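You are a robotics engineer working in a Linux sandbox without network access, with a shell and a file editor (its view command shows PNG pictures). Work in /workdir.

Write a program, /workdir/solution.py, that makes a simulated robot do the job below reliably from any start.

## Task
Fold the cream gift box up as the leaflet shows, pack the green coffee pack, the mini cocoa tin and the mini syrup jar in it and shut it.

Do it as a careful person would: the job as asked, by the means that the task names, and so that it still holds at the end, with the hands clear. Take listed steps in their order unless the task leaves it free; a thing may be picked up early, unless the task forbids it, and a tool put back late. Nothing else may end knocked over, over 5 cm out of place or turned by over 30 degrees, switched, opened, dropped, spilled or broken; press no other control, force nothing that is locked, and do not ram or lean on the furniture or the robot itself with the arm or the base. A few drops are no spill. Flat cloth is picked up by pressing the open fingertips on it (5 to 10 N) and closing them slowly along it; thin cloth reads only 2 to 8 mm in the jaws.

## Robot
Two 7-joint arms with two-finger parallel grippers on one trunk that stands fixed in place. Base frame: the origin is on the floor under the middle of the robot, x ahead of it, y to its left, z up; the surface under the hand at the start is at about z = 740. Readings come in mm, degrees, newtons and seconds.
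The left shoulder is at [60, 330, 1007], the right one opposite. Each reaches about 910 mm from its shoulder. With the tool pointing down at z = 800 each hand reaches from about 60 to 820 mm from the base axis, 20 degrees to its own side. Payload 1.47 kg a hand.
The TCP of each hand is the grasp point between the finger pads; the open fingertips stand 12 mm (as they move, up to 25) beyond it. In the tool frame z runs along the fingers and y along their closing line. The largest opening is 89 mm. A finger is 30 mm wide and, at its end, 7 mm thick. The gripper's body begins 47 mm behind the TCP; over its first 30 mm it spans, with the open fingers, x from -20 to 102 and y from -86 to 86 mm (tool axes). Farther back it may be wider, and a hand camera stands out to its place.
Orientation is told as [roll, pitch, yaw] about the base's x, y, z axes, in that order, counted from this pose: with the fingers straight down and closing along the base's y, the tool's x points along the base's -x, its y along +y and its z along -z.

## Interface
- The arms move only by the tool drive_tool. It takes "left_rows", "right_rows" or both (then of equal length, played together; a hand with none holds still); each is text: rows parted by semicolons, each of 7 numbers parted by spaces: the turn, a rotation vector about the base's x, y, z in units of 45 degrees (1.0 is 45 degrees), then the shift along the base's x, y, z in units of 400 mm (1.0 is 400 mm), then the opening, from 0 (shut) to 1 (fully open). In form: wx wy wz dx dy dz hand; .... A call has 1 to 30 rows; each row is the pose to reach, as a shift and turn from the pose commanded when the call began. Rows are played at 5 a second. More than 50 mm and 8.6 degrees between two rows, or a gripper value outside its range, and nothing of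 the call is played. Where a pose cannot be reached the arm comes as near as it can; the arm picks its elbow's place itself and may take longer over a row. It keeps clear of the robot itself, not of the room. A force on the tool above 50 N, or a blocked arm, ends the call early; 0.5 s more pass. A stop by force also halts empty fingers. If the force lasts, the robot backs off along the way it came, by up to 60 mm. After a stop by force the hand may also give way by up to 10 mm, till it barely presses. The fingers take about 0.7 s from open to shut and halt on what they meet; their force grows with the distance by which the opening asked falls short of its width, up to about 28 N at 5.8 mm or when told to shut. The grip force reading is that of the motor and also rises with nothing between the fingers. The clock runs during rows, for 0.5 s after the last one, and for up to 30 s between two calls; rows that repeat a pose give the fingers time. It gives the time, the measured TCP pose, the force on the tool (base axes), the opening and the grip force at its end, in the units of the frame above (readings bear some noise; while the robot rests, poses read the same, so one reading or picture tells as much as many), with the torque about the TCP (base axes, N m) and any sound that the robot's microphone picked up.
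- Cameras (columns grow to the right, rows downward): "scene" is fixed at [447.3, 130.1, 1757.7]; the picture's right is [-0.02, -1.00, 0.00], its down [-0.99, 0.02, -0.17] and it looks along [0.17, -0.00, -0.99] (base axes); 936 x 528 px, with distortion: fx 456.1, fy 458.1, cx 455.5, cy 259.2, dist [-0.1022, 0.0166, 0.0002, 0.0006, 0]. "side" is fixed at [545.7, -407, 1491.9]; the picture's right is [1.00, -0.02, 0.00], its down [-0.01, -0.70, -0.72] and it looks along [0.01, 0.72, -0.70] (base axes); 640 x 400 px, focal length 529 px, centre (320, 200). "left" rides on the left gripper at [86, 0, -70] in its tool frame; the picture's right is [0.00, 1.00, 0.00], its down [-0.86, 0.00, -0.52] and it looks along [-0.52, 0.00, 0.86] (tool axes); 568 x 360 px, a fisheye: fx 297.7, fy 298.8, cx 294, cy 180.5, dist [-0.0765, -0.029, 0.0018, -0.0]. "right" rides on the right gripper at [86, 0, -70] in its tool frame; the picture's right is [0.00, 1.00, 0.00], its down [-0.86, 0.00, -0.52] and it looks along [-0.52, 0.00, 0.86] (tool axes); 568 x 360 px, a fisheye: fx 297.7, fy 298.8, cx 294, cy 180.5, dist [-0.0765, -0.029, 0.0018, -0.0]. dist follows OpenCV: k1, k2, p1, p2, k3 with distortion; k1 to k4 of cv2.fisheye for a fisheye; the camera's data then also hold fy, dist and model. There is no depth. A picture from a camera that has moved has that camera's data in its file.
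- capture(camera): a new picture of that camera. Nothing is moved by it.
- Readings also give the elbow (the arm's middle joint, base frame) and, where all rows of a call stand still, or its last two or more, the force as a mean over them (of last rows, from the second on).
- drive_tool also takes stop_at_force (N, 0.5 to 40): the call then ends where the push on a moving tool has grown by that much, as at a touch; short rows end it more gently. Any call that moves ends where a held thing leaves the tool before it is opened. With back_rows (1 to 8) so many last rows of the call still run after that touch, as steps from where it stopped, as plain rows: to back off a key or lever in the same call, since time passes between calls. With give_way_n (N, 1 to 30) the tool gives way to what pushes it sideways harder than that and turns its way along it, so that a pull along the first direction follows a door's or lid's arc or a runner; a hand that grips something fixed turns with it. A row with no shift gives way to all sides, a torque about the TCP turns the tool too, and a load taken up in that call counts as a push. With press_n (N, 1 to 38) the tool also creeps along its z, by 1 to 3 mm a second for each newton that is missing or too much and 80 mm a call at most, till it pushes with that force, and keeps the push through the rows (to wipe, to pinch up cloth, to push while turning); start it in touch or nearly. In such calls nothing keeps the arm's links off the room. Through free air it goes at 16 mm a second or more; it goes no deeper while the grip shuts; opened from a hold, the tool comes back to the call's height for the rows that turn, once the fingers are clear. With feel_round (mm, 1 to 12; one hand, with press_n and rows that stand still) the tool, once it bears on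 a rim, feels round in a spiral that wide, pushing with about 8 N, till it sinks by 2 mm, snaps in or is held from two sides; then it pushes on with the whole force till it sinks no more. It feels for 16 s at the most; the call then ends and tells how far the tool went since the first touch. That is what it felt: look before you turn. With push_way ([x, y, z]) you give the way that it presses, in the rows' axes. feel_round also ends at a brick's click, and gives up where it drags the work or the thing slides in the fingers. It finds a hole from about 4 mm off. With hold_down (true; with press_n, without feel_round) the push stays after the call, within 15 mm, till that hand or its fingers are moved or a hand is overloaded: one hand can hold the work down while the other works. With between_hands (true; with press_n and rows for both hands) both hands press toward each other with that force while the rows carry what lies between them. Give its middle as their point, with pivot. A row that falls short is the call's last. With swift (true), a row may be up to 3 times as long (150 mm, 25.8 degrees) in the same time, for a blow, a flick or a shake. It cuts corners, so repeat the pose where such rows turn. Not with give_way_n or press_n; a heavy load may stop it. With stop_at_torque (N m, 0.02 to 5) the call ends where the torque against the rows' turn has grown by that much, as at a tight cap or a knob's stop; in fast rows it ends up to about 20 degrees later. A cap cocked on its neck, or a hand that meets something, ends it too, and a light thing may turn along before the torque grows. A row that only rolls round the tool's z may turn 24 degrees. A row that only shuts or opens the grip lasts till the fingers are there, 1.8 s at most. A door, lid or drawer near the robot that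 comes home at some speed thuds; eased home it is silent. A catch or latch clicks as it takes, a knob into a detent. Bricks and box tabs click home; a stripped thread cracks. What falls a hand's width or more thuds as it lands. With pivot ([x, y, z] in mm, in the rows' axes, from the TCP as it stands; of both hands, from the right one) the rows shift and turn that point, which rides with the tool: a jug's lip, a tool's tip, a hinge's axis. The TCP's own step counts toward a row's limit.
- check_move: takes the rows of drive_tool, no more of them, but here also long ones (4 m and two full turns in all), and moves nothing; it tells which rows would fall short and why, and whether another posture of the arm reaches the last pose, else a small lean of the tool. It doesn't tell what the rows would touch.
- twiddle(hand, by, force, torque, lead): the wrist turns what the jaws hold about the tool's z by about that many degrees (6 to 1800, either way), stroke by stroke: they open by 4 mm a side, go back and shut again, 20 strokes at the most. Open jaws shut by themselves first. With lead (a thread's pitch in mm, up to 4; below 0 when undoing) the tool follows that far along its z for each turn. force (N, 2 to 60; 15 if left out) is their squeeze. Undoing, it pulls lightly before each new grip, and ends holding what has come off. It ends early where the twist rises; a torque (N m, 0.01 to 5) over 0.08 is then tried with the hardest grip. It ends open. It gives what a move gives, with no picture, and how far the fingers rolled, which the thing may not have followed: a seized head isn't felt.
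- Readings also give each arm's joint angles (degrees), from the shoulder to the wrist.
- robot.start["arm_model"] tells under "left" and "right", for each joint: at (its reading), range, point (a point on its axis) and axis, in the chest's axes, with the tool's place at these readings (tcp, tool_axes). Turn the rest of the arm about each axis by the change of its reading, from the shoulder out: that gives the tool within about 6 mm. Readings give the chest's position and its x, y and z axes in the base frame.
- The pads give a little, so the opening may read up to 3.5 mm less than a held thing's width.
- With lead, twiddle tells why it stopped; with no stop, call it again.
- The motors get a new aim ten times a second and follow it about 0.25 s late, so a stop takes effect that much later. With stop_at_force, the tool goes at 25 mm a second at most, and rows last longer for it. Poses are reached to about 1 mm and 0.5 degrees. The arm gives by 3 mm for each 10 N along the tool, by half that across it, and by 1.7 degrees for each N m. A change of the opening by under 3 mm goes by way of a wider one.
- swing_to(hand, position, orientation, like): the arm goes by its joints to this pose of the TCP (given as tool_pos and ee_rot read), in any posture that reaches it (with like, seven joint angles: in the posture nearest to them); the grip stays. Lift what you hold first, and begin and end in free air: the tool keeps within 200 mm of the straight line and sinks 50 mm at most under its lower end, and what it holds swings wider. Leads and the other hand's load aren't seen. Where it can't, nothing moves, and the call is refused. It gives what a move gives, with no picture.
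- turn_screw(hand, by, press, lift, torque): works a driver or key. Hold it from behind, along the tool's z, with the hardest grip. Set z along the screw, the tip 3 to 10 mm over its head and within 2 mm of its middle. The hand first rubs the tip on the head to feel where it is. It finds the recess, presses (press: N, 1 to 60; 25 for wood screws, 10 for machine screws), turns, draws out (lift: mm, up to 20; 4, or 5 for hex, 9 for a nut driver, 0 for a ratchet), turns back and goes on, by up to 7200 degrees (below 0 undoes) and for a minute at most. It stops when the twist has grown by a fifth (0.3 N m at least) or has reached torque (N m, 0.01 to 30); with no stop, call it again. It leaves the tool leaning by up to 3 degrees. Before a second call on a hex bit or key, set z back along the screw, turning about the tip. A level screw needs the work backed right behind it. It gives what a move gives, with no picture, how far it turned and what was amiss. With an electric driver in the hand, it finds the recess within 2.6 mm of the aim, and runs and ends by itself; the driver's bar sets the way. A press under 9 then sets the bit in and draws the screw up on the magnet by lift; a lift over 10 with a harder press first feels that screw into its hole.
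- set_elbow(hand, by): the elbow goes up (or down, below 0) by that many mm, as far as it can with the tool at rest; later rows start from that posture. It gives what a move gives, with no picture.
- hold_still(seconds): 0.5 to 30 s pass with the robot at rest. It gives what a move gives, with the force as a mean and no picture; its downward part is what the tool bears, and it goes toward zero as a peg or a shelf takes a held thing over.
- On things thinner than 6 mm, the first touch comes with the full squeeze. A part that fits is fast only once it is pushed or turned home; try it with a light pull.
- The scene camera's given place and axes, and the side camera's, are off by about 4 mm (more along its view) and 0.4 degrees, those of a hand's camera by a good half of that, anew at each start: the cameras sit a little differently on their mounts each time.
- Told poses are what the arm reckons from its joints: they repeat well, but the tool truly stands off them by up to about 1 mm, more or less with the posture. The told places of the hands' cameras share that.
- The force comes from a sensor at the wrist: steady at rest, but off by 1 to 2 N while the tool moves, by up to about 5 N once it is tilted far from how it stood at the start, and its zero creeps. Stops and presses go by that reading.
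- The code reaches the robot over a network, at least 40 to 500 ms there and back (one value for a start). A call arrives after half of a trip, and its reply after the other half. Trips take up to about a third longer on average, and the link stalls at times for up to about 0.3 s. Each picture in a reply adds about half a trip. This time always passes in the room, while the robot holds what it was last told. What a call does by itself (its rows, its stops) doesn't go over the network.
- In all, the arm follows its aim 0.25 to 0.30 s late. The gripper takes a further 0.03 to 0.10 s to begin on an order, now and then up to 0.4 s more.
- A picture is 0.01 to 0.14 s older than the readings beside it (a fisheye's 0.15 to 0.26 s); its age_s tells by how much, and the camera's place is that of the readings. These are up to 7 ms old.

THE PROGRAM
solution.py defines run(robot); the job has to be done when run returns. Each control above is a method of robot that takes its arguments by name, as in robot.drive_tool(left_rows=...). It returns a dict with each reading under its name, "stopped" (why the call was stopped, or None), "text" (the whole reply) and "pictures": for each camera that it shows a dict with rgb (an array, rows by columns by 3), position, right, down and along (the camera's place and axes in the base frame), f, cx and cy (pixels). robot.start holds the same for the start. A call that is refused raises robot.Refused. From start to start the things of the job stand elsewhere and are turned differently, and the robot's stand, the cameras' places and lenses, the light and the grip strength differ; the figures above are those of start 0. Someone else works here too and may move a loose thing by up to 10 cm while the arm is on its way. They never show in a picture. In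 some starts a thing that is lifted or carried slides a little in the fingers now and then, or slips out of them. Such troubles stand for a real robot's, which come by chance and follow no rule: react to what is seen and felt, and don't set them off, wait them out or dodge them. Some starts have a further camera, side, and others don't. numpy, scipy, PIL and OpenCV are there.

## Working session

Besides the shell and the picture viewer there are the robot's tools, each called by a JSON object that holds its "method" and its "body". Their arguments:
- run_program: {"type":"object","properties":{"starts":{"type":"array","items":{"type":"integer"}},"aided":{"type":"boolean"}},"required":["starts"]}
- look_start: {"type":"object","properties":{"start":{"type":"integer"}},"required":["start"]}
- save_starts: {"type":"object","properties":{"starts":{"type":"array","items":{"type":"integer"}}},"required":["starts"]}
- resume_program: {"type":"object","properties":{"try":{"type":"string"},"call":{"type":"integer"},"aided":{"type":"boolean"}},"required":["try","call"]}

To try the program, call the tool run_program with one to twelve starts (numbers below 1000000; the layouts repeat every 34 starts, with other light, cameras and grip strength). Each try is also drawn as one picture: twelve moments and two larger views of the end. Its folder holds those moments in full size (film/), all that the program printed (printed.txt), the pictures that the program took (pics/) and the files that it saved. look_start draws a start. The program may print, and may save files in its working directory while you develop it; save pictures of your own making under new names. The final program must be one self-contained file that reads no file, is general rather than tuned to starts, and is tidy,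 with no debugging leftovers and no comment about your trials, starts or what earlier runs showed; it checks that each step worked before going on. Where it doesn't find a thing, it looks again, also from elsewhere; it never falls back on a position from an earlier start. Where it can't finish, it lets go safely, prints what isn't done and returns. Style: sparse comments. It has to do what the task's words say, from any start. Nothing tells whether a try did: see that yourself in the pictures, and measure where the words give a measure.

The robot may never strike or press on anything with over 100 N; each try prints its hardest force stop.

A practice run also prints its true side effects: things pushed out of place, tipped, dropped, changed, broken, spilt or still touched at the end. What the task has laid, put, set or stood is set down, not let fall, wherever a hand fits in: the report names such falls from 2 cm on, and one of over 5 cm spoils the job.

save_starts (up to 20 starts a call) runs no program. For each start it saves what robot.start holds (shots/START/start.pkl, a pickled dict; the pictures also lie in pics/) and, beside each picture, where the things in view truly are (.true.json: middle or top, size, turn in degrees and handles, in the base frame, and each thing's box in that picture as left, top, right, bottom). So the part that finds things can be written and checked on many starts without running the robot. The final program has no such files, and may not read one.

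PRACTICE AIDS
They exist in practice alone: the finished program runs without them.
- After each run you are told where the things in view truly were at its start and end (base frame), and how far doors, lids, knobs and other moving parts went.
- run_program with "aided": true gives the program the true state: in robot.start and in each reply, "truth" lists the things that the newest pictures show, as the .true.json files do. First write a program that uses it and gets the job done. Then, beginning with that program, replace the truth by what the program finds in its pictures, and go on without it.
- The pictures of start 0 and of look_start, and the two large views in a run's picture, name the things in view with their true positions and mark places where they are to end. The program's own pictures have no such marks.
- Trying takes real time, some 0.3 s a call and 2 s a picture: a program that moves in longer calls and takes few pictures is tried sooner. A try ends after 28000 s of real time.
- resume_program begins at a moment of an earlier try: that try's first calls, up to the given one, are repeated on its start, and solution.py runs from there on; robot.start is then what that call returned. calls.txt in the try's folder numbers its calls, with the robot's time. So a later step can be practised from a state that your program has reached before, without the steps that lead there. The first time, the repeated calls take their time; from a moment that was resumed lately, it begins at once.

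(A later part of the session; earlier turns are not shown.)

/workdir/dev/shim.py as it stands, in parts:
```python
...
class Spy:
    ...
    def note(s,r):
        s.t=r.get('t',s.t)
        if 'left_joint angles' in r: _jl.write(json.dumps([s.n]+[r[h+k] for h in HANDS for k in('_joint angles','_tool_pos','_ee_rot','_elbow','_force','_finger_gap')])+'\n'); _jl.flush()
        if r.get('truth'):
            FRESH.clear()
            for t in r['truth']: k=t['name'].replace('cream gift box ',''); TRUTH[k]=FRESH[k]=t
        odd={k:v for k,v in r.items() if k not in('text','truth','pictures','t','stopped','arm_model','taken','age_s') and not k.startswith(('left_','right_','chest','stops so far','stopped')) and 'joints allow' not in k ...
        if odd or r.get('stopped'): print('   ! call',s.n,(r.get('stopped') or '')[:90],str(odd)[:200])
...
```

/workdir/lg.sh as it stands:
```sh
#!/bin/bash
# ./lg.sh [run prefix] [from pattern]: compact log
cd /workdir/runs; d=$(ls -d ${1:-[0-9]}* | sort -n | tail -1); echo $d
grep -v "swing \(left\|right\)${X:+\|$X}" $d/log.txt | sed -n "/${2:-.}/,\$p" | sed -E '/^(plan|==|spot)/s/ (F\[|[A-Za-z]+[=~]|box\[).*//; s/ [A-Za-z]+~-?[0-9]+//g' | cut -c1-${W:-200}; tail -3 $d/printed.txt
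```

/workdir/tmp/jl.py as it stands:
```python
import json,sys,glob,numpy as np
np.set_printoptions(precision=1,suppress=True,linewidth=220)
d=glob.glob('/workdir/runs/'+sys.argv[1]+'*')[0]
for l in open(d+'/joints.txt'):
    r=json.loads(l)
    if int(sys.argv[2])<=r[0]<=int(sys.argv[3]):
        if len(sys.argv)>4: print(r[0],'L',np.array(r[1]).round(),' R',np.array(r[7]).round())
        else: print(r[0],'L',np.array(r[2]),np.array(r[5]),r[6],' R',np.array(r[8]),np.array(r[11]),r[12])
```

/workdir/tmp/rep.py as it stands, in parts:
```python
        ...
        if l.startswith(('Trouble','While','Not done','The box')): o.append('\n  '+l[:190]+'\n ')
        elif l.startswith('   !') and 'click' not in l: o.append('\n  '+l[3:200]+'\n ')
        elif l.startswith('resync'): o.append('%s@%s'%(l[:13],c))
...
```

```bash
cd /workdir && python3 tmp/rep.py 068
```

```text
# 068_start105
  edge at 9.5 F58/56 F58/56 F54/54 B69/67 Lo36/36 loc(e1,1deg,s0.33)@143 Ro36/35 B86/63 F90/91 loc(e1,0deg,s0.22)@210 loc(e1,0deg,s0.29)@218 
  ! call 222 stopped in row 11 (right hand): the held thing left the tool; the commanded pose is now th {}
  resync -0.4 R@222 resync 4.0 L @260 down at 2.0 down at 6.0 down at 0.0 Rw91/90 Lw90/90 low4[shut the lid]@389 lid angle 84 [64.2 65.2 61.6 56.5 54.5 51.1  
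  The box is folded, packed and shut.
 
  forces>33: []  0
# 068_start116
  edge at 6.5 F57/57 F57/57 F55/54 B66/67 Lo41/36 low2[turn in the right ears]@129 loc(e4,-0deg,s0.36)@136 Ro36/38 B87/62 F90/90 loc(e2,0deg,s0.34)@200 loc(e1,0deg,s0.31)@246 down at 4.0 
  Trouble in the step "pack the cocoa tin": the cocoa tin is not in the fingers: they read 0.0 mm
  down at 4.0 down at -2.0 Rw90/89 Lw90/89 lid angle 88 [96.1 96.2 91.9 85.9 84.  81.9  
  The box is folded, packed and shut.
 
  forces>33: []  0
# 068_start117
  edge at 3.5 F58/58 F58/58 B66/68 Lo36/34 Ro36/32 B84/61 F90/91 loc(e2,0deg,s0.30)@196 down at -2.0 down at -2.0 loc(e4,1deg,s0.36)@292 down at 4.0 loc(e4,1deg,s0.41)@314 down at -2.0 Rw90/89 Lw91/89 lid angle 88 [81.2 81.2 82.1 76.9 78.  80.7  
  The box is folded, packed and shut.
 
  forces>33: [(96, 'R', 33)] (96, 'R', 33) 1
# 068_start118
  edge at 5.0 F55/56 F55/56 B68/66 Lo37/35 Ro36/36 B84/62 F90/91 loc(e1,0deg,s0.26)@179 down at -2.0 down at 4.0 down at -2.0 Rw92/89 Lw90/89 lid angle 88 [97.8 97.8 93.3 85.4 82.2 83.1  
  The box is folded, packed and shut.
 
  forces>33: []  0
# 068_start119
  edge at 6.5 F56/56 F56/56 B68/66 Lo36/34 Ro36/36 B84/62 F90/91 
  ! call 170 stopped in row 11 (left hand): the held thing left the tool; the commanded pose is now the {}
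  resync 0.7 L @170 loc(e2,-0deg,s0.30)@191 resync 4.7 R @197 loc(e1,-1deg,s0.32)@199 down at -2.0 down at -2.0 down at 4.0 down at -2.0 Rw90/89 Lw89/89 lid angle 88 [57.1 56.2 55.9 51.5 49.2 45.4  
  The box is folded, packed and shut.
 
  forces>33: []  0
# 068_start125
  edge at 6.5 F56/56 F56/56 B66/66 Lo37/35 Ro36/38 B84/61 F90/91 loc(e1,0deg,s0.28)@188 low-25[pack the coffee pack]@223 
  Trouble in the step "pack the coffee pack": the left arm has no room for its next move
  low-25[pack the coffee pack]@226 
  Trouble in the step "pack the coffee pack": the left arm has no room for its next move
  low-24[pack the coffee pack]@227 
  Trouble in the step "pack the coffee pack": the left arm has no room for its next move
  low-25[pack the coffee pack]@228 
  Trouble in the step "pack the coffee pack": the left arm has no room for its next move
  
  Not done: pack the coffee pack, pack the cocoa tin, pack the syrup jar, bend the tuck flap, fold the right wing, fold the left wing, shut the lid
 
  forces>33: []  0
# 068_start128
  edge at 6.5 F55/54 F55/54 B69/67 Lo39/36 Ro36/36 B84/62 F90/91 loc(e1,0deg,s0.27)@187 
  ! call 199 stopped in row 11 (right hand): the held thing left the tool; the commanded pose is now th {}
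  resync -0.2 R@199 down at 0.0 loc(e1,0deg,s0.32)@257 down at 2.0 down at -2.0 Rw90/90 Lw90/90 lid angle 88 [97.2 97.3 90.7 82.1 82.  77.6  
  The box is folded, packed and shut.
 
  forces>33: []  0
# 068_start131
  
  ! call 0  {'head pan, tilt': [18.4, 47.5]}
  
  ! call 1  {'head pan, tilt': [18.4, 47.5]}
  
  ! call 2  {'head pan, tilt': [18.4, 47.5]}
  
  ! call 3  {'head pan, tilt': [18.4, 47.5]}
  
  ! call 5  {'head pan, tilt': [18.4, 47.5]}
  
  ! call 6  {'head pan, tilt': [18.4, 47.5]}
  
  ! call 7  {'head pan, tilt': [18.4, 47.5]}
  
  ! call 9  {'head pan, tilt': [18.4, 47.5]}
  
  ! call 10  {'head pan, tilt': [18.4, 47.5]}
  
  ! call 11  {'head pan, tilt': [18.4, 47.5]}
  
  ! call 13  {'head pan, tilt': [18.4, 47.5]}
  
  ! call 14  {'head pan, tilt': [18.4, 47.5]}
  
  ! call 15  {'head pan, tilt': [18.4, 47.5]}
  
  ! call 16  {'head pan, tilt': [18.4, 47.5]}
  
  ! call 19  {'head pan, tilt': [18.4, 47.5]}
  
  ! call 20  {'head pan, tilt': [18.4, 47.5]}
  
  ! call 21  {'head pan, tilt': [18.4, 47.5]}
  
  ! call 22  {'head pan, tilt': [18.4, 47.5]}
  
  ! call 23  {'head pan, tilt': [18.4, 47.5]}
  
  ! call 24  {'head pan, tilt': [18.4, 47.5]}
  
  ! call 25  {'head pan, tilt': [18.4, 47.5]}
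  
  ! call 26  {'head pan, tilt': [18.4, 47.5]}
  
  ! call 27  {'head pan, tilt': [18.4, 47.5]}
  
  ! call 28  {'head pan, tilt': [18.4, 47.5]}
  
  ! call 31  {'head pan, tilt': [18.4, 47.5]}
  
  ! call 32  {'head pan, tilt': [18.4, 47.5]}
  
  ! call 33  {'head pan, tilt': [18.4, 47.5]}
  
  ! call 34  {'head pan, tilt': [18.4, 47.5]}
  
  ! call 35  {'head pan, tilt': [18.4, 47.5]}
  
  ! call 36  {'head pan, tilt': [18.4, 47.5]}
  
  ! call 37  {'head pan, tilt': [18.4, 47.5]}
  
  ! call 38  {'head pan, tilt': [18.4, 47.5]}
  
  ! call 39  {'head pan, tilt': [18.4, 47.5]}
  
  ! call 40  {'head pan, tilt': [18.4, 47.5]}
  edge at 3.5 
  ! call 41  {'head pan, tilt': [18.4, 47.5]}
  
  ! call 42  {'head pan, tilt': [18.4, 47.5]}
  
  ! call 43  {'head pan, tilt': [18.4, 47.5]}
  
  ! call 44  {'head pan, tilt': [18.4, 47.5]}
  
  ! call 45  {'head pan, tilt': [18.4, 47.5]}
  
  ! call 46  {'head pan, tilt': [18.4, 47.5]}
  
  ! call 47  {'head pan, tilt': [18.4, 47.5]}
  
  ! call 48  {'head pan, tilt': [18.4, 47.5]}
  
  ! call 49  {'head pan, tilt': [18.4, 47.5]}
  F55/57 F54/57 
  ! call 59  {'head pan, tilt': [18.4, 47.5]}
  
  ! call 60  {'head pan, tilt': [18.4, 47.5]}
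  
  ! call 61  {'head pan, tilt': [18.4, 47.5]}
  
  ! call 64  {'head pan, tilt': [18.4, 47.5]}
  
  ! call 65  {'head pan, tilt': [18.4, 47.5]}
  
  ! call 66  {'head pan, tilt': [18.4, 47.5]}
  
  ! call 67  {'head pan, tilt': [18.4, 47.5]}
  
  ! call 68  {'head pan, tilt': [18.4, 47.5]}
  
  ! call 72  {'head pan, tilt': [18.4, 47.5]}
  
  ! call 73  {'head pan, tilt': [18.4, 47.5]}
  
  ! call 74  {'head pan, tilt': [18.4, 47.5]}
  
  ! call 75  {'head pan, tilt': [18.4, 47.5]}
  
  ! call 76  {'head pan, tilt': [18.4, 47.5]}
  
  ! call 77  {'head pan, tilt': [18.4, 47.5]}
  
  ! call 78  {'head pan, tilt': [18.4, 47.5]}
  
  ! call 79  {'head pan, tilt': [18.4, 47.5]}
  
  ! call 80  {'head pan, tilt': [18.4, 47.5]}
  
  ! call 81  {'head pan, tilt': [18.4, 47.5]}
  
  ! call 82  {'head pan, tilt': [18.4, 47.5]}
  
  ! call 83  {'head pan, tilt': [18.4, 47.5]}
  
  ! call 84  {'head pan, tilt': [18.4, 47.5]}
  
  ! call 85  {'head pan, tilt': [18.4, 47.5]}
  
  ! call 86  {'head pan, tilt': [18.4, 47.5]}
  
  ! call 87  {'head pan, tilt': [18.4, 47.5]}
  
  ! call 88  {'head pan, tilt': [18.4, 47.5]}
  
  ! call 89  {'head pan, tilt': [18.4, 47.5]}
  
  ! call 90  {'head pan, tilt': [18.4, 47.5]}
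  
  ! call 91  {'head pan, tilt': [18.4, 47.5]}
  
  ! call 92  {'head pan, tilt': [18.4, 47.5]}
  B65/65 
  ! call 97  {'head pan, tilt': [18.4, 47.5]}
  
  ! call 98  {'head pan, tilt': [18.4, 47.5]}
  
  ! call 99  {'head pan, tilt': [18.4, 47.5]}
  
  ! call 100  {'head pan, tilt': [18.4, 47.5]}
  
  ! call 101  {'head pan, tilt': [18.4, 47.5]}
  
  ! call 102  {'head pan, tilt': [18.4, 47.5]}
  
  ! call 103  {'head pan, tilt': [18.4, 47.5]}
  
  ! call 104  {'head pan, tilt': [18.4, 47.5]}
  
  ! call 105  {'head pan, tilt': [18.4, 47.5]}
  
  ! call 106  {'head pan, tilt': [18.4, 47.5]}
  
  ! call 107  {'head pan, tilt': [18.4, 47.5]}
  Lo38/36 
  ! call 110  {'head pan, tilt': [18.4, 47.5]}
  
  ! call 111  {'head pan, tilt': [18.4, 47.5]}
  
  ! call 112  {'head pan, tilt': [18.4, 47.5]}
  
  ! call 113  {'head pan, tilt': [18.4, 47.5]}
  
  ! call 114  {'head pan, tilt': [18.4, 47.5]}
  
  ! call 115  {'head pan, tilt': [18.4, 47.5]}
  loc(e1,0deg,s0.14)@117 
  ! call 118  {'head pan, tilt': [18.4, 47.5]}
  
  ! call 119  {'head pan, tilt': [18.4, 47.5]}
  
  ! call 120  {'head pan, tilt': [18.4, 47.5]}
  
  ! call 121  {'head pan, tilt': [18.4, 47.5]}
  
  ! call 122  {'head pan, tilt': [18.4, 47.5]}
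  
  ! call 123  {'head pan, tilt': [18.4, 47.5]}
  
  ! call 124  {'head pan, tilt': [18.4, 47.5]}
  
  ! call 125  {'head pan, tilt': [18.4, 47.5]}
  
  ! call 126  {'head pan, tilt': [18.4, 47.5]}
  
  ! call 127  {'head pan, tilt': [18.4, 47.5]}
  
  ! call 128  {'head pan, tilt': [18.4, 47.5]}
  
  ! call 129  {'head pan, tilt': [18.4, 47.5]}
  
  ! call 130  {'head pan, tilt': [18.4, 47.5]}
  Ro36/34 loc(e1,0deg,s0.21)@134 
  ! call 135  {'head pan, tilt': [18.4, 47.5]}
  
  ! call 136  {'head pan, tilt': [18.4, 47.5]}
  
  ! call 137  {'head pan, tilt': [18.4, 47.5]}
  
  ! call 138  {'head pan, tilt': [18.4, 47.5]}
  
  ! call 139  {'head pan, tilt': [18.4, 47.5]}
  
  ! call 140  {'head pan, tilt': [18.4, 47.5]}
  
  ! call 141  {'head pan, tilt': [18.4, 47.5]}
  
  ! call 142  {'head pan, tilt': [18.4, 47.5]}
  
  ! call 143  {'head pan, tilt': [18.4, 47.5]}
  
  ! call 144  {'head pan, tilt': [18.4, 47.5]}
  
  ! call 145  {'head pan, tilt': [18.4, 47.5]}
  
  ! call 146  {'head pan, tilt': [18.4, 47.5]}
  
  ! call 147  {'head pan, tilt': [18.4, 47.5]}
  
  ! call 148  {'head pan, tilt': [18.4, 47.5]}
  
  ! call 149  {'head pan, tilt': [18.4, 47.5]}
  
  ! call 150  {'head pan, tilt': [18.4, 47.5]}
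  
  ! call 151  {'head pan, tilt': [18.4, 47.5]}
  
  ! call 152  {'head pan, tilt': [18.4, 47.5]}
  
  ! call 153  {'head pan, tilt': [18.4, 47.5]}
  
  ! call 154  {'head pan, tilt': [18.4, 47.5]}
  B84/61 
  ! call 157  {'head pan, tilt': [18.4, 47.5]}
  
  ! call 158  {'head pan, tilt': [18.4, 47.5]}
  F90/91 
  ! call 161  {'head pan, tilt': [18.4, 47.5]}
  
  ! call 162  {'head pan, tilt': [18.4, 47.5]}
  
  ! call 163  {'head pan, tilt': [18.4, 47.5]}
  
  ! call 164  {'head pan, tilt': [18.4, 47.5]}
  
  ! call 165  {'head pan, tilt': [18.4, 47.5]}
  
  ! call 166  {'head pan, tilt': [18.4, 47.5]}
  
  ! call 168  {'head pan, tilt': [18.4, 47.5]}
  
  ! call 169  {'head pan, tilt': [18.4, 47.5]}
  
  ! call 170  {'head pan, tilt': [18.4, 47.5]}
  
  ! call 171  {'head pan, tilt': [18.4, 47.5]}
  
  ! call 172  {'head pan, tilt': [18.4, 47.5]}
  
  ! call 173  {'head pan, tilt': [18.4, 47.5]}
  
  ! call 174  {'head pan, tilt': [18.4, 47.5]}
  
  ! call 175  {'head pan, tilt': [18.4, 47.5]}
  
  ! call 176  {'head pan, tilt': [18.4, 47.5]}
  
  ! call 177  {'head pan, tilt': [18.4, 47.5]}
  
  ! call 178  {'head pan, tilt': [18.4, 47.5]}
  
  ! call 179  {'head pan, tilt': [18.4, 47.5]}
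  loc(e1,0deg,s0.17)@181 
  ! call 182  {'head pan, tilt': [18.4, 47.5]}
  
  ! call 183  {'head pan, tilt': [18.4, 47.5]}
  
  ! call 184  {'head pan, tilt': [18.4, 47.5]}
  
  ! call 185  {'head pan, tilt': [18.4, 47.5]}
  
  ! call 186  {'head pan, tilt': [18.4, 47.5]}
  
  ! call 187  {'head pan, tilt': [18.4, 47.5]}
  
  ! call 188  {'head pan, tilt': [18.4, 47.5]}
  
  ! call 189  {'head pan, tilt': [18.4, 47.5]}
  
  ! call 192  {'head pan, tilt': [18.4, 47.5]}
  
  ! call 193  {'head pan, tilt': [18.4, 47.5]}
  
  ! call 194  {'head pan, tilt': [18.4, 47.5]}
  
  ! call 195  {'head pan, tilt': [18.4, 47.5]}
  
  ! call 196  {'head pan, tilt': [18.4, 47.5]}
  
  ! call 197  {'head pan, tilt': [18.4, 47.5]}
  
  ! call 198  {'head pan, tilt': [18.4, 47.5]}
  
  ! call 200  {'head pan, tilt': [18.4, 47.5]}
  
  ! call 201  {'head pan, tilt': [18.4, 47.5]}
  
  ! call 202  {'head pan, tilt': [18.4, 47.5]}
  
  ! call 203  {'head pan, tilt': [18.4, 47.5]}
  
  ! call 204  {'head pan, tilt': [18.4, 47.5]}
  
  ! call 205  {'head pan, tilt': [18.4, 47.5]}
  
  ! call 206  {'head pan, tilt': [18.4, 47.5]}
  
  ! call 207  {'head pan, tilt': [18.4, 47.5]}
  
  ! call 208  {'head pan, tilt': [18.4, 47.5]}
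  
  ! call 209  {'head pan, tilt': [18.4, 47.5]}
  
  ! call 210  {'head pan, tilt': [18.4, 47.5]}
  
  ! call 211  {'head pan, tilt': [18.4, 47.5]}
  
  ! call 212  {'head pan, tilt': [18.4, 47.5]}
  
  ! call 213  {'head pan, tilt': [18.4, 47.5]}
  
  ! call 214  {'head pan, tilt': [18.4, 47.5]}
  
  ! call 215  {'head pan, tilt': [18.4, 47.5]}
  
  ! call 216  {'head pan, tilt': [18.4, 47.5]}
  
  ! call 217  {'head pan, tilt': [18.4, 47.5]}
  
  ! call 218  {'head pan, tilt': [18.4, 47.5]}
  
  ! call 219  {'head pan, tilt': [18.4, 47.5]}
  
  ! call 220  {'head pan, tilt': [18.4, 47.5]}
  
  ! call 222  {'head pan, tilt': [18.4, 47.5]}
  
  ! call 224  {'head pan, tilt': [18.4, 47.5]}
  
  ! call 226  {'head pan, tilt': [18.4, 47.5]}
  
  ! call 227  {'head pan, tilt': [18.4, 47.5]}
  
  ! call 228  {'head pan, tilt': [18.4, 47.5]}
  
  Trouble in the step "pack the coffee pack": the coffee pack is not in the fingers: they read 0.0 mm
  
  ! call 229  {'head pan, tilt': [18.4, 47.5]}
  
  ! call 230  {'head pan, tilt': [18.4, 47.5]}
  
  ! call 231  {'head pan, tilt': [18.4, 47.5]}
  
  ! call 233  {'head pan, tilt': [18.4, 47.5]}
  
  ! call 234  {'head pan, tilt': [18.4, 47.5]}
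  
  ! call 235  {'head pan, tilt': [18.4, 47.5]}
  
  ! call 236  {'head pan, tilt': [18.4, 47.5]}
  
  ! call 237  {'head pan, tilt': [18.4, 47.5]}
  
  ! call 238  {'head pan, tilt': [18.4, 47.5]}
  
  ! call 239  {'head pan, tilt': [18.4, 47.5]}
  
  ! call 240  {'head pan, tilt': [18.4, 47.5]}
  
  ! call 241  {'head pan, tilt': [18.4, 47.5]}
  
  ! call 242  {'head pan, tilt': [18.4, 47.5]}
  
  ! call 243  {'head pan, tilt': [18.4, 47.5]}
  
  ! call 244  {'head pan, tilt': [18.4, 47.5]}
  
  ! call 245  {'head pan, tilt': [18.4, 47.5]}
  
  ! call 246  {'head pan, tilt': [18.4, 47.5]}
  
  ! call 247  {'head pan, tilt': [18.4, 47.5]}
  
  ! call 248  {'head pan, tilt': [18.4, 47.5]}
  
  ! call 250  {'head pan, tilt': [18.4, 47.5]}
  
  ! call 252  {'head pan, tilt': [18.4, 47.5]}
  
  ! call 253  {'head pan, tilt': [18.4, 47.5]}
  
  ! call 254  {'head pan, tilt': [18.4, 47.5]}
  
  ! call 255  {'head pan, tilt': [18.4, 47.5]}
  loc(e1,0deg,s0.31)@257 
  ! call 258  {'head pan, tilt': [18.4, 47.5]}
  
  ! call 259  {'head pan, tilt': [18.4, 47.5]}
  
  ! call 260  {'head pan, tilt': [18.4, 47.5]}
  
  ! call 261  {'head pan, tilt': [18.4, 47.5]}
  
  ! call 262  {'head pan, tilt': [18.4, 47.5]}
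  
  ! call 263  {'head pan, tilt': [18.4, 47.5]}
  
  ! call 264  {'head pan, tilt': [18.4, 47.5]}
  
  ! call 265  {'head pan, tilt': [18.4, 47.5]}
  
  ! call 266  {'head pan, tilt': [18.4, 47.5]}
  
  ! call 267  {'head pan, tilt': [18.4, 47.5]}
  
  ! call 268  {'head pan, tilt': [18.4, 47.5]}
  
  ! call 269  {'head pan, tilt': [18.4, 47.5]}
  
  ! call 270  {'head pan, tilt': [18.4, 47.5]}
  
  ! call 271  {'head pan, tilt': [18.4, 47.5]}
  down at -2.0 
  ! call 272  {'head pan, tilt': [18.4, 47.5]}
  
  ! call 273  {'head pan, tilt': [18.4, 47.5]}
  
  ! call 275  {'head pan, tilt': [18.4, 47.5]}
  
  ! call 277  {'head pan, tilt': [18.4, 47.5]}
  
  ! call 278  {'head pan, tilt': [18.4, 47.5]}
  
  ! call 279  {'head pan, tilt': [18.4, 47.5]}
  
  ! call 280  {'head pan, tilt': [18.4, 47.5]}
  loc(e1,0deg,s0.29)@282 
  ! call 283  {'head pan, tilt': [18.4, 47.5]}
  
  ! call 284  {'head pan, tilt': [18.4, 47.5]}
  
  ! call 285  {'head pan, tilt': [18.4, 47.5]}
  
  ! call 286  {'head pan, tilt': [18.4, 47.5]}
  
  ! call 287  {'head pan, tilt': [18.4, 47.5]}
  
  ! call 288  {'head pan, tilt': [18.4, 47.5]}
  
  ! call 289  {'head pan, tilt': [18.4, 47.5]}
  
  ! call 290  {'head pan, tilt': [18.4, 47.5]}
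  
  ! call 291  {'head pan, tilt': [18.4, 47.5]}
  
  ! call 292  {'head pan, tilt': [18.4, 47.5]}
  
  ! call 293  {'head pan, tilt': [18.4, 47.5]}
  down at 4.0 
  ! call 294  {'head pan, tilt': [18.4, 47.5]}
  
  ! call 295  {'head pan, tilt': [18.4, 47.5]}
  
  ! call 297  {'head pan, tilt': [18.4, 47.5]}
  
  ! call 298  {'head pan, tilt': [18.4, 47.5]}
  
  ! call 299  {'head pan, tilt': [18.4, 47.5]}
  
  ! call 301  {'head pan, tilt': [18.4, 47.5]}
  
  ! call 302  {'head pan, tilt': [18.4, 47.5]}
  
  ! call 303  {'head pan, tilt': [18.4, 47.5]}
  
  ! call 305  {'head pan, tilt': [18.4, 47.5]}
  
  ! call 306  {'head pan, tilt': [18.4, 47.5]}
  
  ! call 307  {'head pan, tilt': [18.4, 47.5]}
  
  ! call 308  {'head pan, tilt': [18.4, 47.5]}
  
  ! call 311  {'head pan, tilt': [18.4, 47.5]}
  
  ! call 312  {'head pan, tilt': [18.4, 47.5]}
  
  ! call 313  {'head pan, tilt': [18.4, 47.5]}
  
  ! call 314  {'head pan, tilt': [18.4, 47.5]}
  
  ! call 315  {'head pan, tilt': [18.4, 47.5]}
  
  ! call 316  {'head pan, tilt': [18.4, 47.5]}
  
  ! call 317  {'head pan, tilt': [18.4, 47.5]}
  
  ! call 318  {'head pan, tilt': [18.4, 47.5]}
  
  ! call 319  {'head pan, tilt': [18.4, 47.5]}
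  
  ! call 320  {'head pan, tilt': [18.4, 47.5]}
  
  ! call 321  {'head pan, tilt': [18.4, 47.5]}
  
  ! call 322  {'head pan, tilt': [18.4, 47.5]}
  
  ! call 323  {'head pan, tilt': [18.4, 47.5]}
  
  ! call 324  {'head pan, tilt': [18.4, 47.5]}
  down at -2.0 
  ! call 325  {'head pan, tilt': [18.4, 47.5]}
  
  ! call 326  {'head pan, tilt': [18.4, 47.5]}
  
  ! call 329  {'head pan, tilt': [18.4, 47.5]}
  
  ! call 330  {'head pan, tilt': [18.4, 47.5]}
  
  ! call 331  {'head pan, tilt': [18.4, 47.5]}
  
  ! call 332  {'head pan, tilt': [18.4, 47.5]}
  
  ! call 333  {'head pan, tilt': [18.4, 47.5]}
  
  ! call 334  {'head pan, tilt': [18.4, 47.5]}
  
  ! call 335  {'head pan, tilt': [18.4, 47.5]}
  
  ! call 336  {'head pan, tilt': [18.4, 47.5]}
  
  ! call 337  {'head pan, tilt': [18.4, 47.5]}
  
  ! call 338  {'head pan, tilt': [18.4, 47.5]}
  
  ! call 339  {'head pan, tilt': [18.4, 47.5]}
  
  ! call 340  {'head pan, tilt': [18.4, 47.5]}
  
  ! call 343  {'head pan, tilt': [18.4, 47.5]}
  
  ! call 344  {'head pan, tilt': [18.4, 47.5]}
  
  ! call 345  {'head pan, tilt': [18.4, 47.5]}
  
  ! call 346  {'head pan, tilt': [18.4, 47.5]}
  
  ! call 347  {'head pan, tilt': [18.4, 47.5]}
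  
  ! call 348  {'head pan, tilt': [18.4, 47.5]}
  
  ! call 349  {'head pan, tilt': [18.4, 47.5]}
  
  ! call 350  {'head pan, tilt': [18.4, 47.5]}
  
  ! call 351  {'head pan, tilt': [18.4, 47.5]}
  
  ! call 352  {'head pan, tilt': [18.4, 47.5]}
  
  ! call 353  {'head pan, tilt': [18.4, 47.5]}
  
  ! call 354  {'head pan, tilt': [18.4, 47.5]}
  Rw79/90 
  ! call 360  {'head pan, tilt': [18.4, 47.5]}
  
  ! call 361  {'head pan, tilt': [18.4, 47.5]}
  
  ! call 362  {'head pan, tilt': [18.4, 47.5]}
  
  ! call 363  {'head pan, tilt': [18.4, 47.5]}
  
  ! call 364  {'head pan, tilt': [18.4, 47.5]}
  
  ! call 365  {'head pan, tilt': [18.4, 47.5]}
  
  ! call 366  {'head pan, tilt': [18.4, 47.5]}
  
  ! call 367  {'head pan, tilt': [18.4, 47.5]}
  
  ! call 368  {'head pan, tilt': [18.4, 47.5]}
  
  ! call 369  {'head pan, tilt': [18.4, 47.5]}
  
  ! call 370  {'head pan, tilt': [18.4, 47.5]}
  
  ! call 371  {'head pan, tilt': [18.4, 47.5]}
  
  ! call 372  {'head pan, tilt': [18.4, 47.5]}
  
  ! call 373  {'head pan, tilt': [18.4, 47.5]}
  
  ! call 374  {'head pan, tilt': [18.4, 47.5]}
  
  ! call 375  {'head pan, tilt': [18.4, 47.5]}
  
  ! call 376  {'head pan, tilt': [18.4, 47.5]}
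  Lw92/88 
  ! call 382  {'head pan, tilt': [18.4, 47.5]}
  
  ! call 383  {'head pan, tilt': [18.4, 47.5]}
  
  ! call 384  {'head pan, tilt': [18.4, 47.5]}
  
  ! call 385  {'head pan, tilt': [18.4, 47.5]}
  
  ! call 386  {'head pan, tilt': [18.4, 47.5]}
  
  ! call 387  {'head pan, tilt': [18.4, 47.5]}
  
  ! call 388  {'head pan, tilt': [18.4, 47.5]}
  
  ! call 389  {'head pan, tilt': [18.4, 47.5]}
  
  ! call 390  {'head pan, tilt': [18.4, 47.5]}
  
  ! call 391  {'head pan, tilt': [18.4, 47.5]}
  
  ! call 392  {'head pan, tilt': [18.4, 47.5]}
  
  ! call 393  {'head pan, tilt': [18.4, 47.5]}
  
  ! call 394  {'head pan, tilt': [18.4, 47.5]}
  
  ! call 395  {'head pan, tilt': [18.4, 47.5]}
  
  ! call 396  {'head pan, tilt': [18.4, 47.5]}
  
  ! call 397  {'head pan, tilt': [18.4, 47.5]}
  
  ! call 398  {'head pan, tilt': [18.4, 47.5]}
  
  ! call 399  {'head pan, tilt': [18.4, 47.5]}
  lid angle 88 [60.6 60.  56.9 54.9 51.4 51.   
  ! call 403  {'head pan, tilt': [18.4, 47.5]}
  
  The box is folded, packed and shut.
 
  forces>33: []  0
```

```bash
cd /workdir && sed -i "s/not k.startswith(('left_','right_','chest',/not k.startswith(('head pan','left_','right_','chest',/" dev/shim.py && sed -i "s/and 'click' not in l/and 'click' not in l and 'head pan' not in l/" tmp/rep.py && sed -i 's/grep -v "swing/grep -v "head pan\\|swing/' lg.sh && W=130 ./lg.sh 068_start125 'lock the right' | head -40; ls runs/068_start125/*.pkl; grep swing runs/068_start125/log.txt | tail -3; python3 tmp/jl.py 068_start125 215 228 j | cut -c1-220
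```

```text
068_start125
== lock the right wall c186 t307
locate [465.4 -34.5] -0.0 share 0.28/0.28 c188 t307 Lfe=89 Lo=89 Lt=94 Li=85 Rfe=90 Rbe=90 Ro=28 box[466, -35, 742] 0 t0
plan 0 least 24 L c188 t307
take side wall L c191 t313 F[ 0.3 -0.8  0.1] gap9.7/27.6 Lfe=90 Lbe=89 Lo=90 Lt=94 Li=87 Rfe=90 Rbe=90 Ro=28 box[466, -35, 742] 0 
locate [466.8 -36. ] -0.2 share 0.42/0.42 c196 t317 F=85 Lfe=89 Lbe=89 Lo=90 Lt=94 Li=87 Rfe=78 Rbe=76 box[467, -37, 741] 0 t0
plan 0 least 11 R c196 t317
down R c199 t329 F[-0.4  1.3  1.5] gap36.1/0.8 Lfe=89 Lbe=89 Lo=90 Lt=94 Li=87 Rfe=89 Rbe=89 Ro=88 Rt=94 Ri=57 box[467, -35, 741] 
squeezed R c201 t334 F[-1.  -0.6 -0.1] gap9.7/13.1 Lfe=89 Lbe=89 Lo=90 Lt=94 Li=87 Rfe=90 Rbe=90 Ro=90 Rt=71 Ri=109 box[467, -36, 
   ! call 203  {'heard': 'click'}
drawn R c207 t340 F[0.2 2.1 8.6] gap9.2/13.2 Lfe=89 Lbe=89 Lo=90 Lt=94 Li=87 Rfe=89 Rbe=89 Ro=90 Rt=83 Ri=98 box[467, -36, 741] 0 
let go R c210 t344 F[-0.6  0.2 -0.3] gap0.0/22.2 Lfe=89 Lbe=89 Lo=90 Lt=94 Li=87 Rfe=89 Rbe=89 Ro=89 Rt=83 Ri=96 box[467, -36, 741
rim at 56.0 R c216 t350 F[-2.8 -0.5 17.3] gap0.0/22.1 Lfe=89 Lbe=89 Lo=90 Lt=94 Li=87 Rfe=90 Rbe=90 Ro=90 Rt=92 Ri=87 box[467, -36
plan 0 least 51 swing R c219 t354
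== pack the coffee pack c222 t362
spot coffee pack [744.5 361.4] 159 0.65 c223 t362
plan 15 least -25 L c223 t362
Trouble in the step "pack the coffee pack": the left arm has no room for its next move
plan 0 least 35 L c224 t373
== pack the coffee pack c225 t376
spot coffee pack [745.1 360.9] 160 0.71 c226 t376
plan 15 least -25 L c226 t376
Trouble in the step "pack the coffee pack": the left arm has no room for its next move
== pack the coffee pack c226 t376
spot coffee pack [744.  361.4] 159 0.60 c227 t376
plan 15 least -24 L c227 t376
Trouble in the step "pack the coffee pack": the left arm has no room for its next move
== pack the coffee pack c227 t376
spot coffee pack [744.4 361.4] 161 0.70 c228 t376
plan 15 least -25 L c228 t376
Trouble in the step "pack the coffee pack": the left arm has no room for its next move
Not done: pack the coffee pack, pack the cocoa tin, pack the syrup jar, bend the tuck flap, fold the right wing, fold the left win
runs/068_start125/state_0.pkl
runs/068_start125/state_10.pkl
runs/068_start125/state_112.pkl
runs/068_start125/state_136.pkl
runs/068_start125/state_186.pkl
runs/068_start125/state_222.pkl
runs/068_start125/state_225.pkl
runs/068_start125/state_226.pkl
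runs/068_start125/state_227.pkl
runs/068_start125/state_48.pkl
runs/068_start125/state_95.pkl
   swing left [ -11.  -15.   21.  143.   35.   45. -125.] [  -8.  -15.   18.  144.   34.   44. -124.] 275.9
plan 0 least 51 swing R c219 t354 F[-0.3  0.2 -0.3] gap0.0/22.7 F~85 B~85 Lfe=89 Lbe~89 Lo=89 Lt=92 Li=87 Rfe=89 Rbe=89 Ro=89 Rt=92 Ri=87 box[466, -35, 741] 0 t0
   swing right [-33. -43.  16. 142.  11.  80.  67.] [-33. -43.  17. 142.  12.  80.  67.] 360.8
215 L [  15.   13.   20.  137.  -38.   22. -111.]  R [  -6.    8.   34.  138.  -16.   29. -139.]
216 L [  15.   13.   20.  137.  -38.   22. -111.]  R [  -6.    8.   34.  139.  -16.   28. -139.]
217 L [  15.   13.   20.  137.  -38.   22. -111.]  R [  -8.    0.   36.  137.   -7.   36. -146.]
218 L [  15.   13.   20.  137.  -38.   22. -111.]  R [  -8.    1.   36.  137.   -7.   36. -146.]
219 L [  13.   -0.   26.  140.  -20.   29. -124.]  R [  -8.    1.   36.  137.   -7.   36. -146.]
220 L [  13.   -0.   26.  140.  -20.   29. -124.]  R [  -6.  -13.   32.  123.    4.   61. -156.]
221 L [  13.   -0.   26.  140.  -20.   29. -124.]  R [-33. -43.  17. 142.  12.  80.  67.]
222 L [  13.   -0.   26.  140.  -20.   29. -124.]  R [-33. -43.  17. 142.  12.  80.  67.]
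224 L [  16.  -12.   26.  138.   -8.   40. -132.]  R [-33. -43.  17. 142.  12.  80.  67.]
225 L [ -4. -42.   9. 143.   6.  79. -89.]  R [-33. -43.  17. 142.  12.  80.  67.]
```

View /workdir/runs/068_start125/film.png

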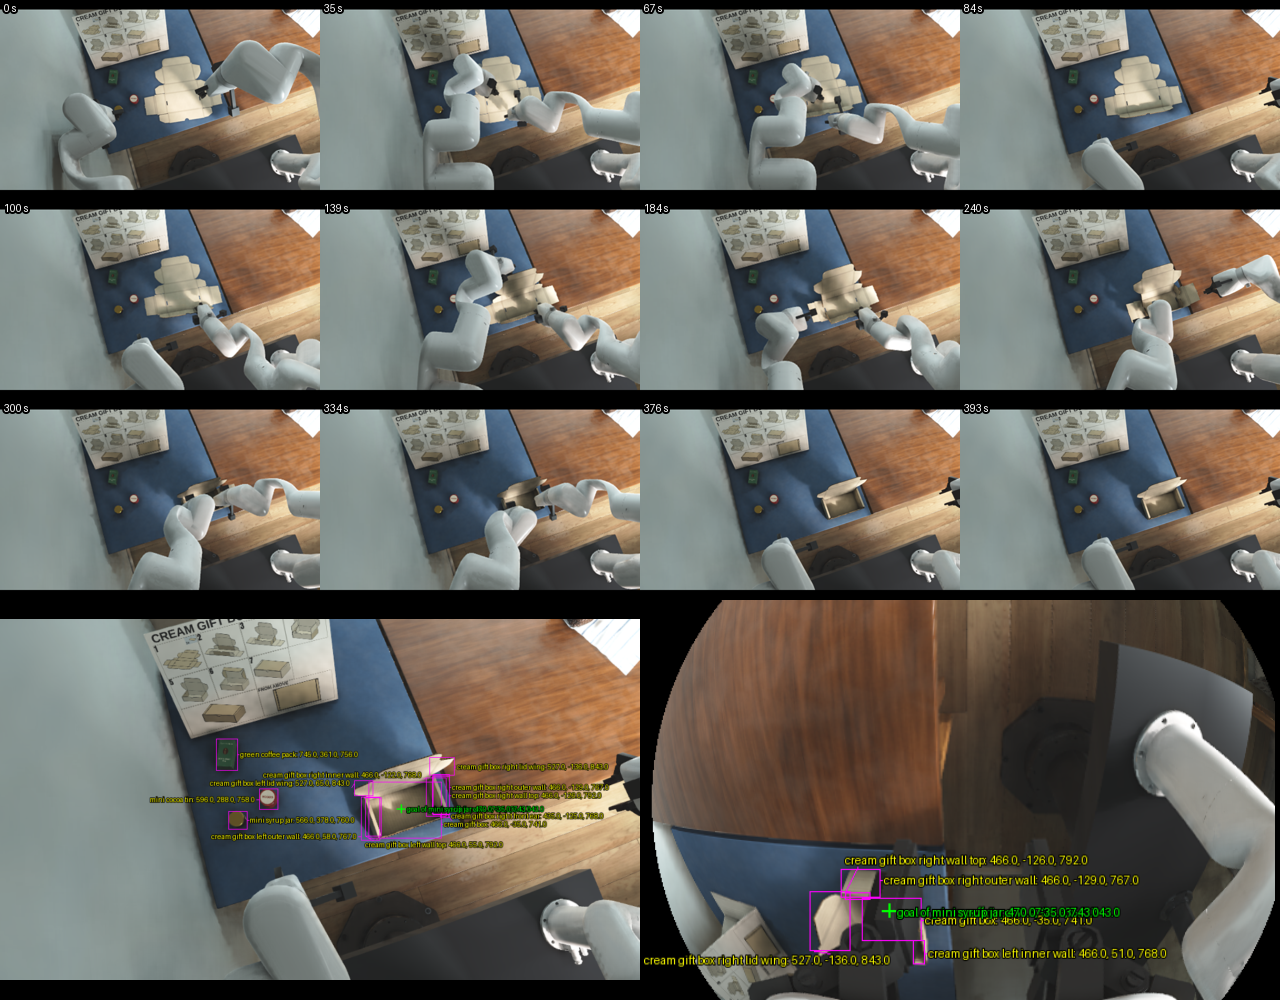

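```bash
cd /workdir; ls; ls runs/068_start125; wc -l dev/*.py
```

```text
__pycache__
dev
dev_ctx4
fin.py
last.sh
lg.sh
mk.sh
mon.sh
pics
rs.sh
runs
shots
solution.py
start0
tmp
calls.txt
film
film.png
joints.txt
log.txt
pics
printed.txt
solution.py
state_0.pkl
state_10.pkl
state_112.pkl
state_136.pkl
state_186.pkl
state_222.pkl
state_225.pkl
state_226.pkl
state_227.pkl
state_48.pkl
state_95.pkl
  121 dev/closing.py
  493 dev/core.py
  251 dev/eyes.py
  218 dev/folding.py
   56 dev/main.py
  290 dev/opening.py
  127 dev/packing.py
   86 dev/shim.py
  169 dev/site.py
 1811 total
```

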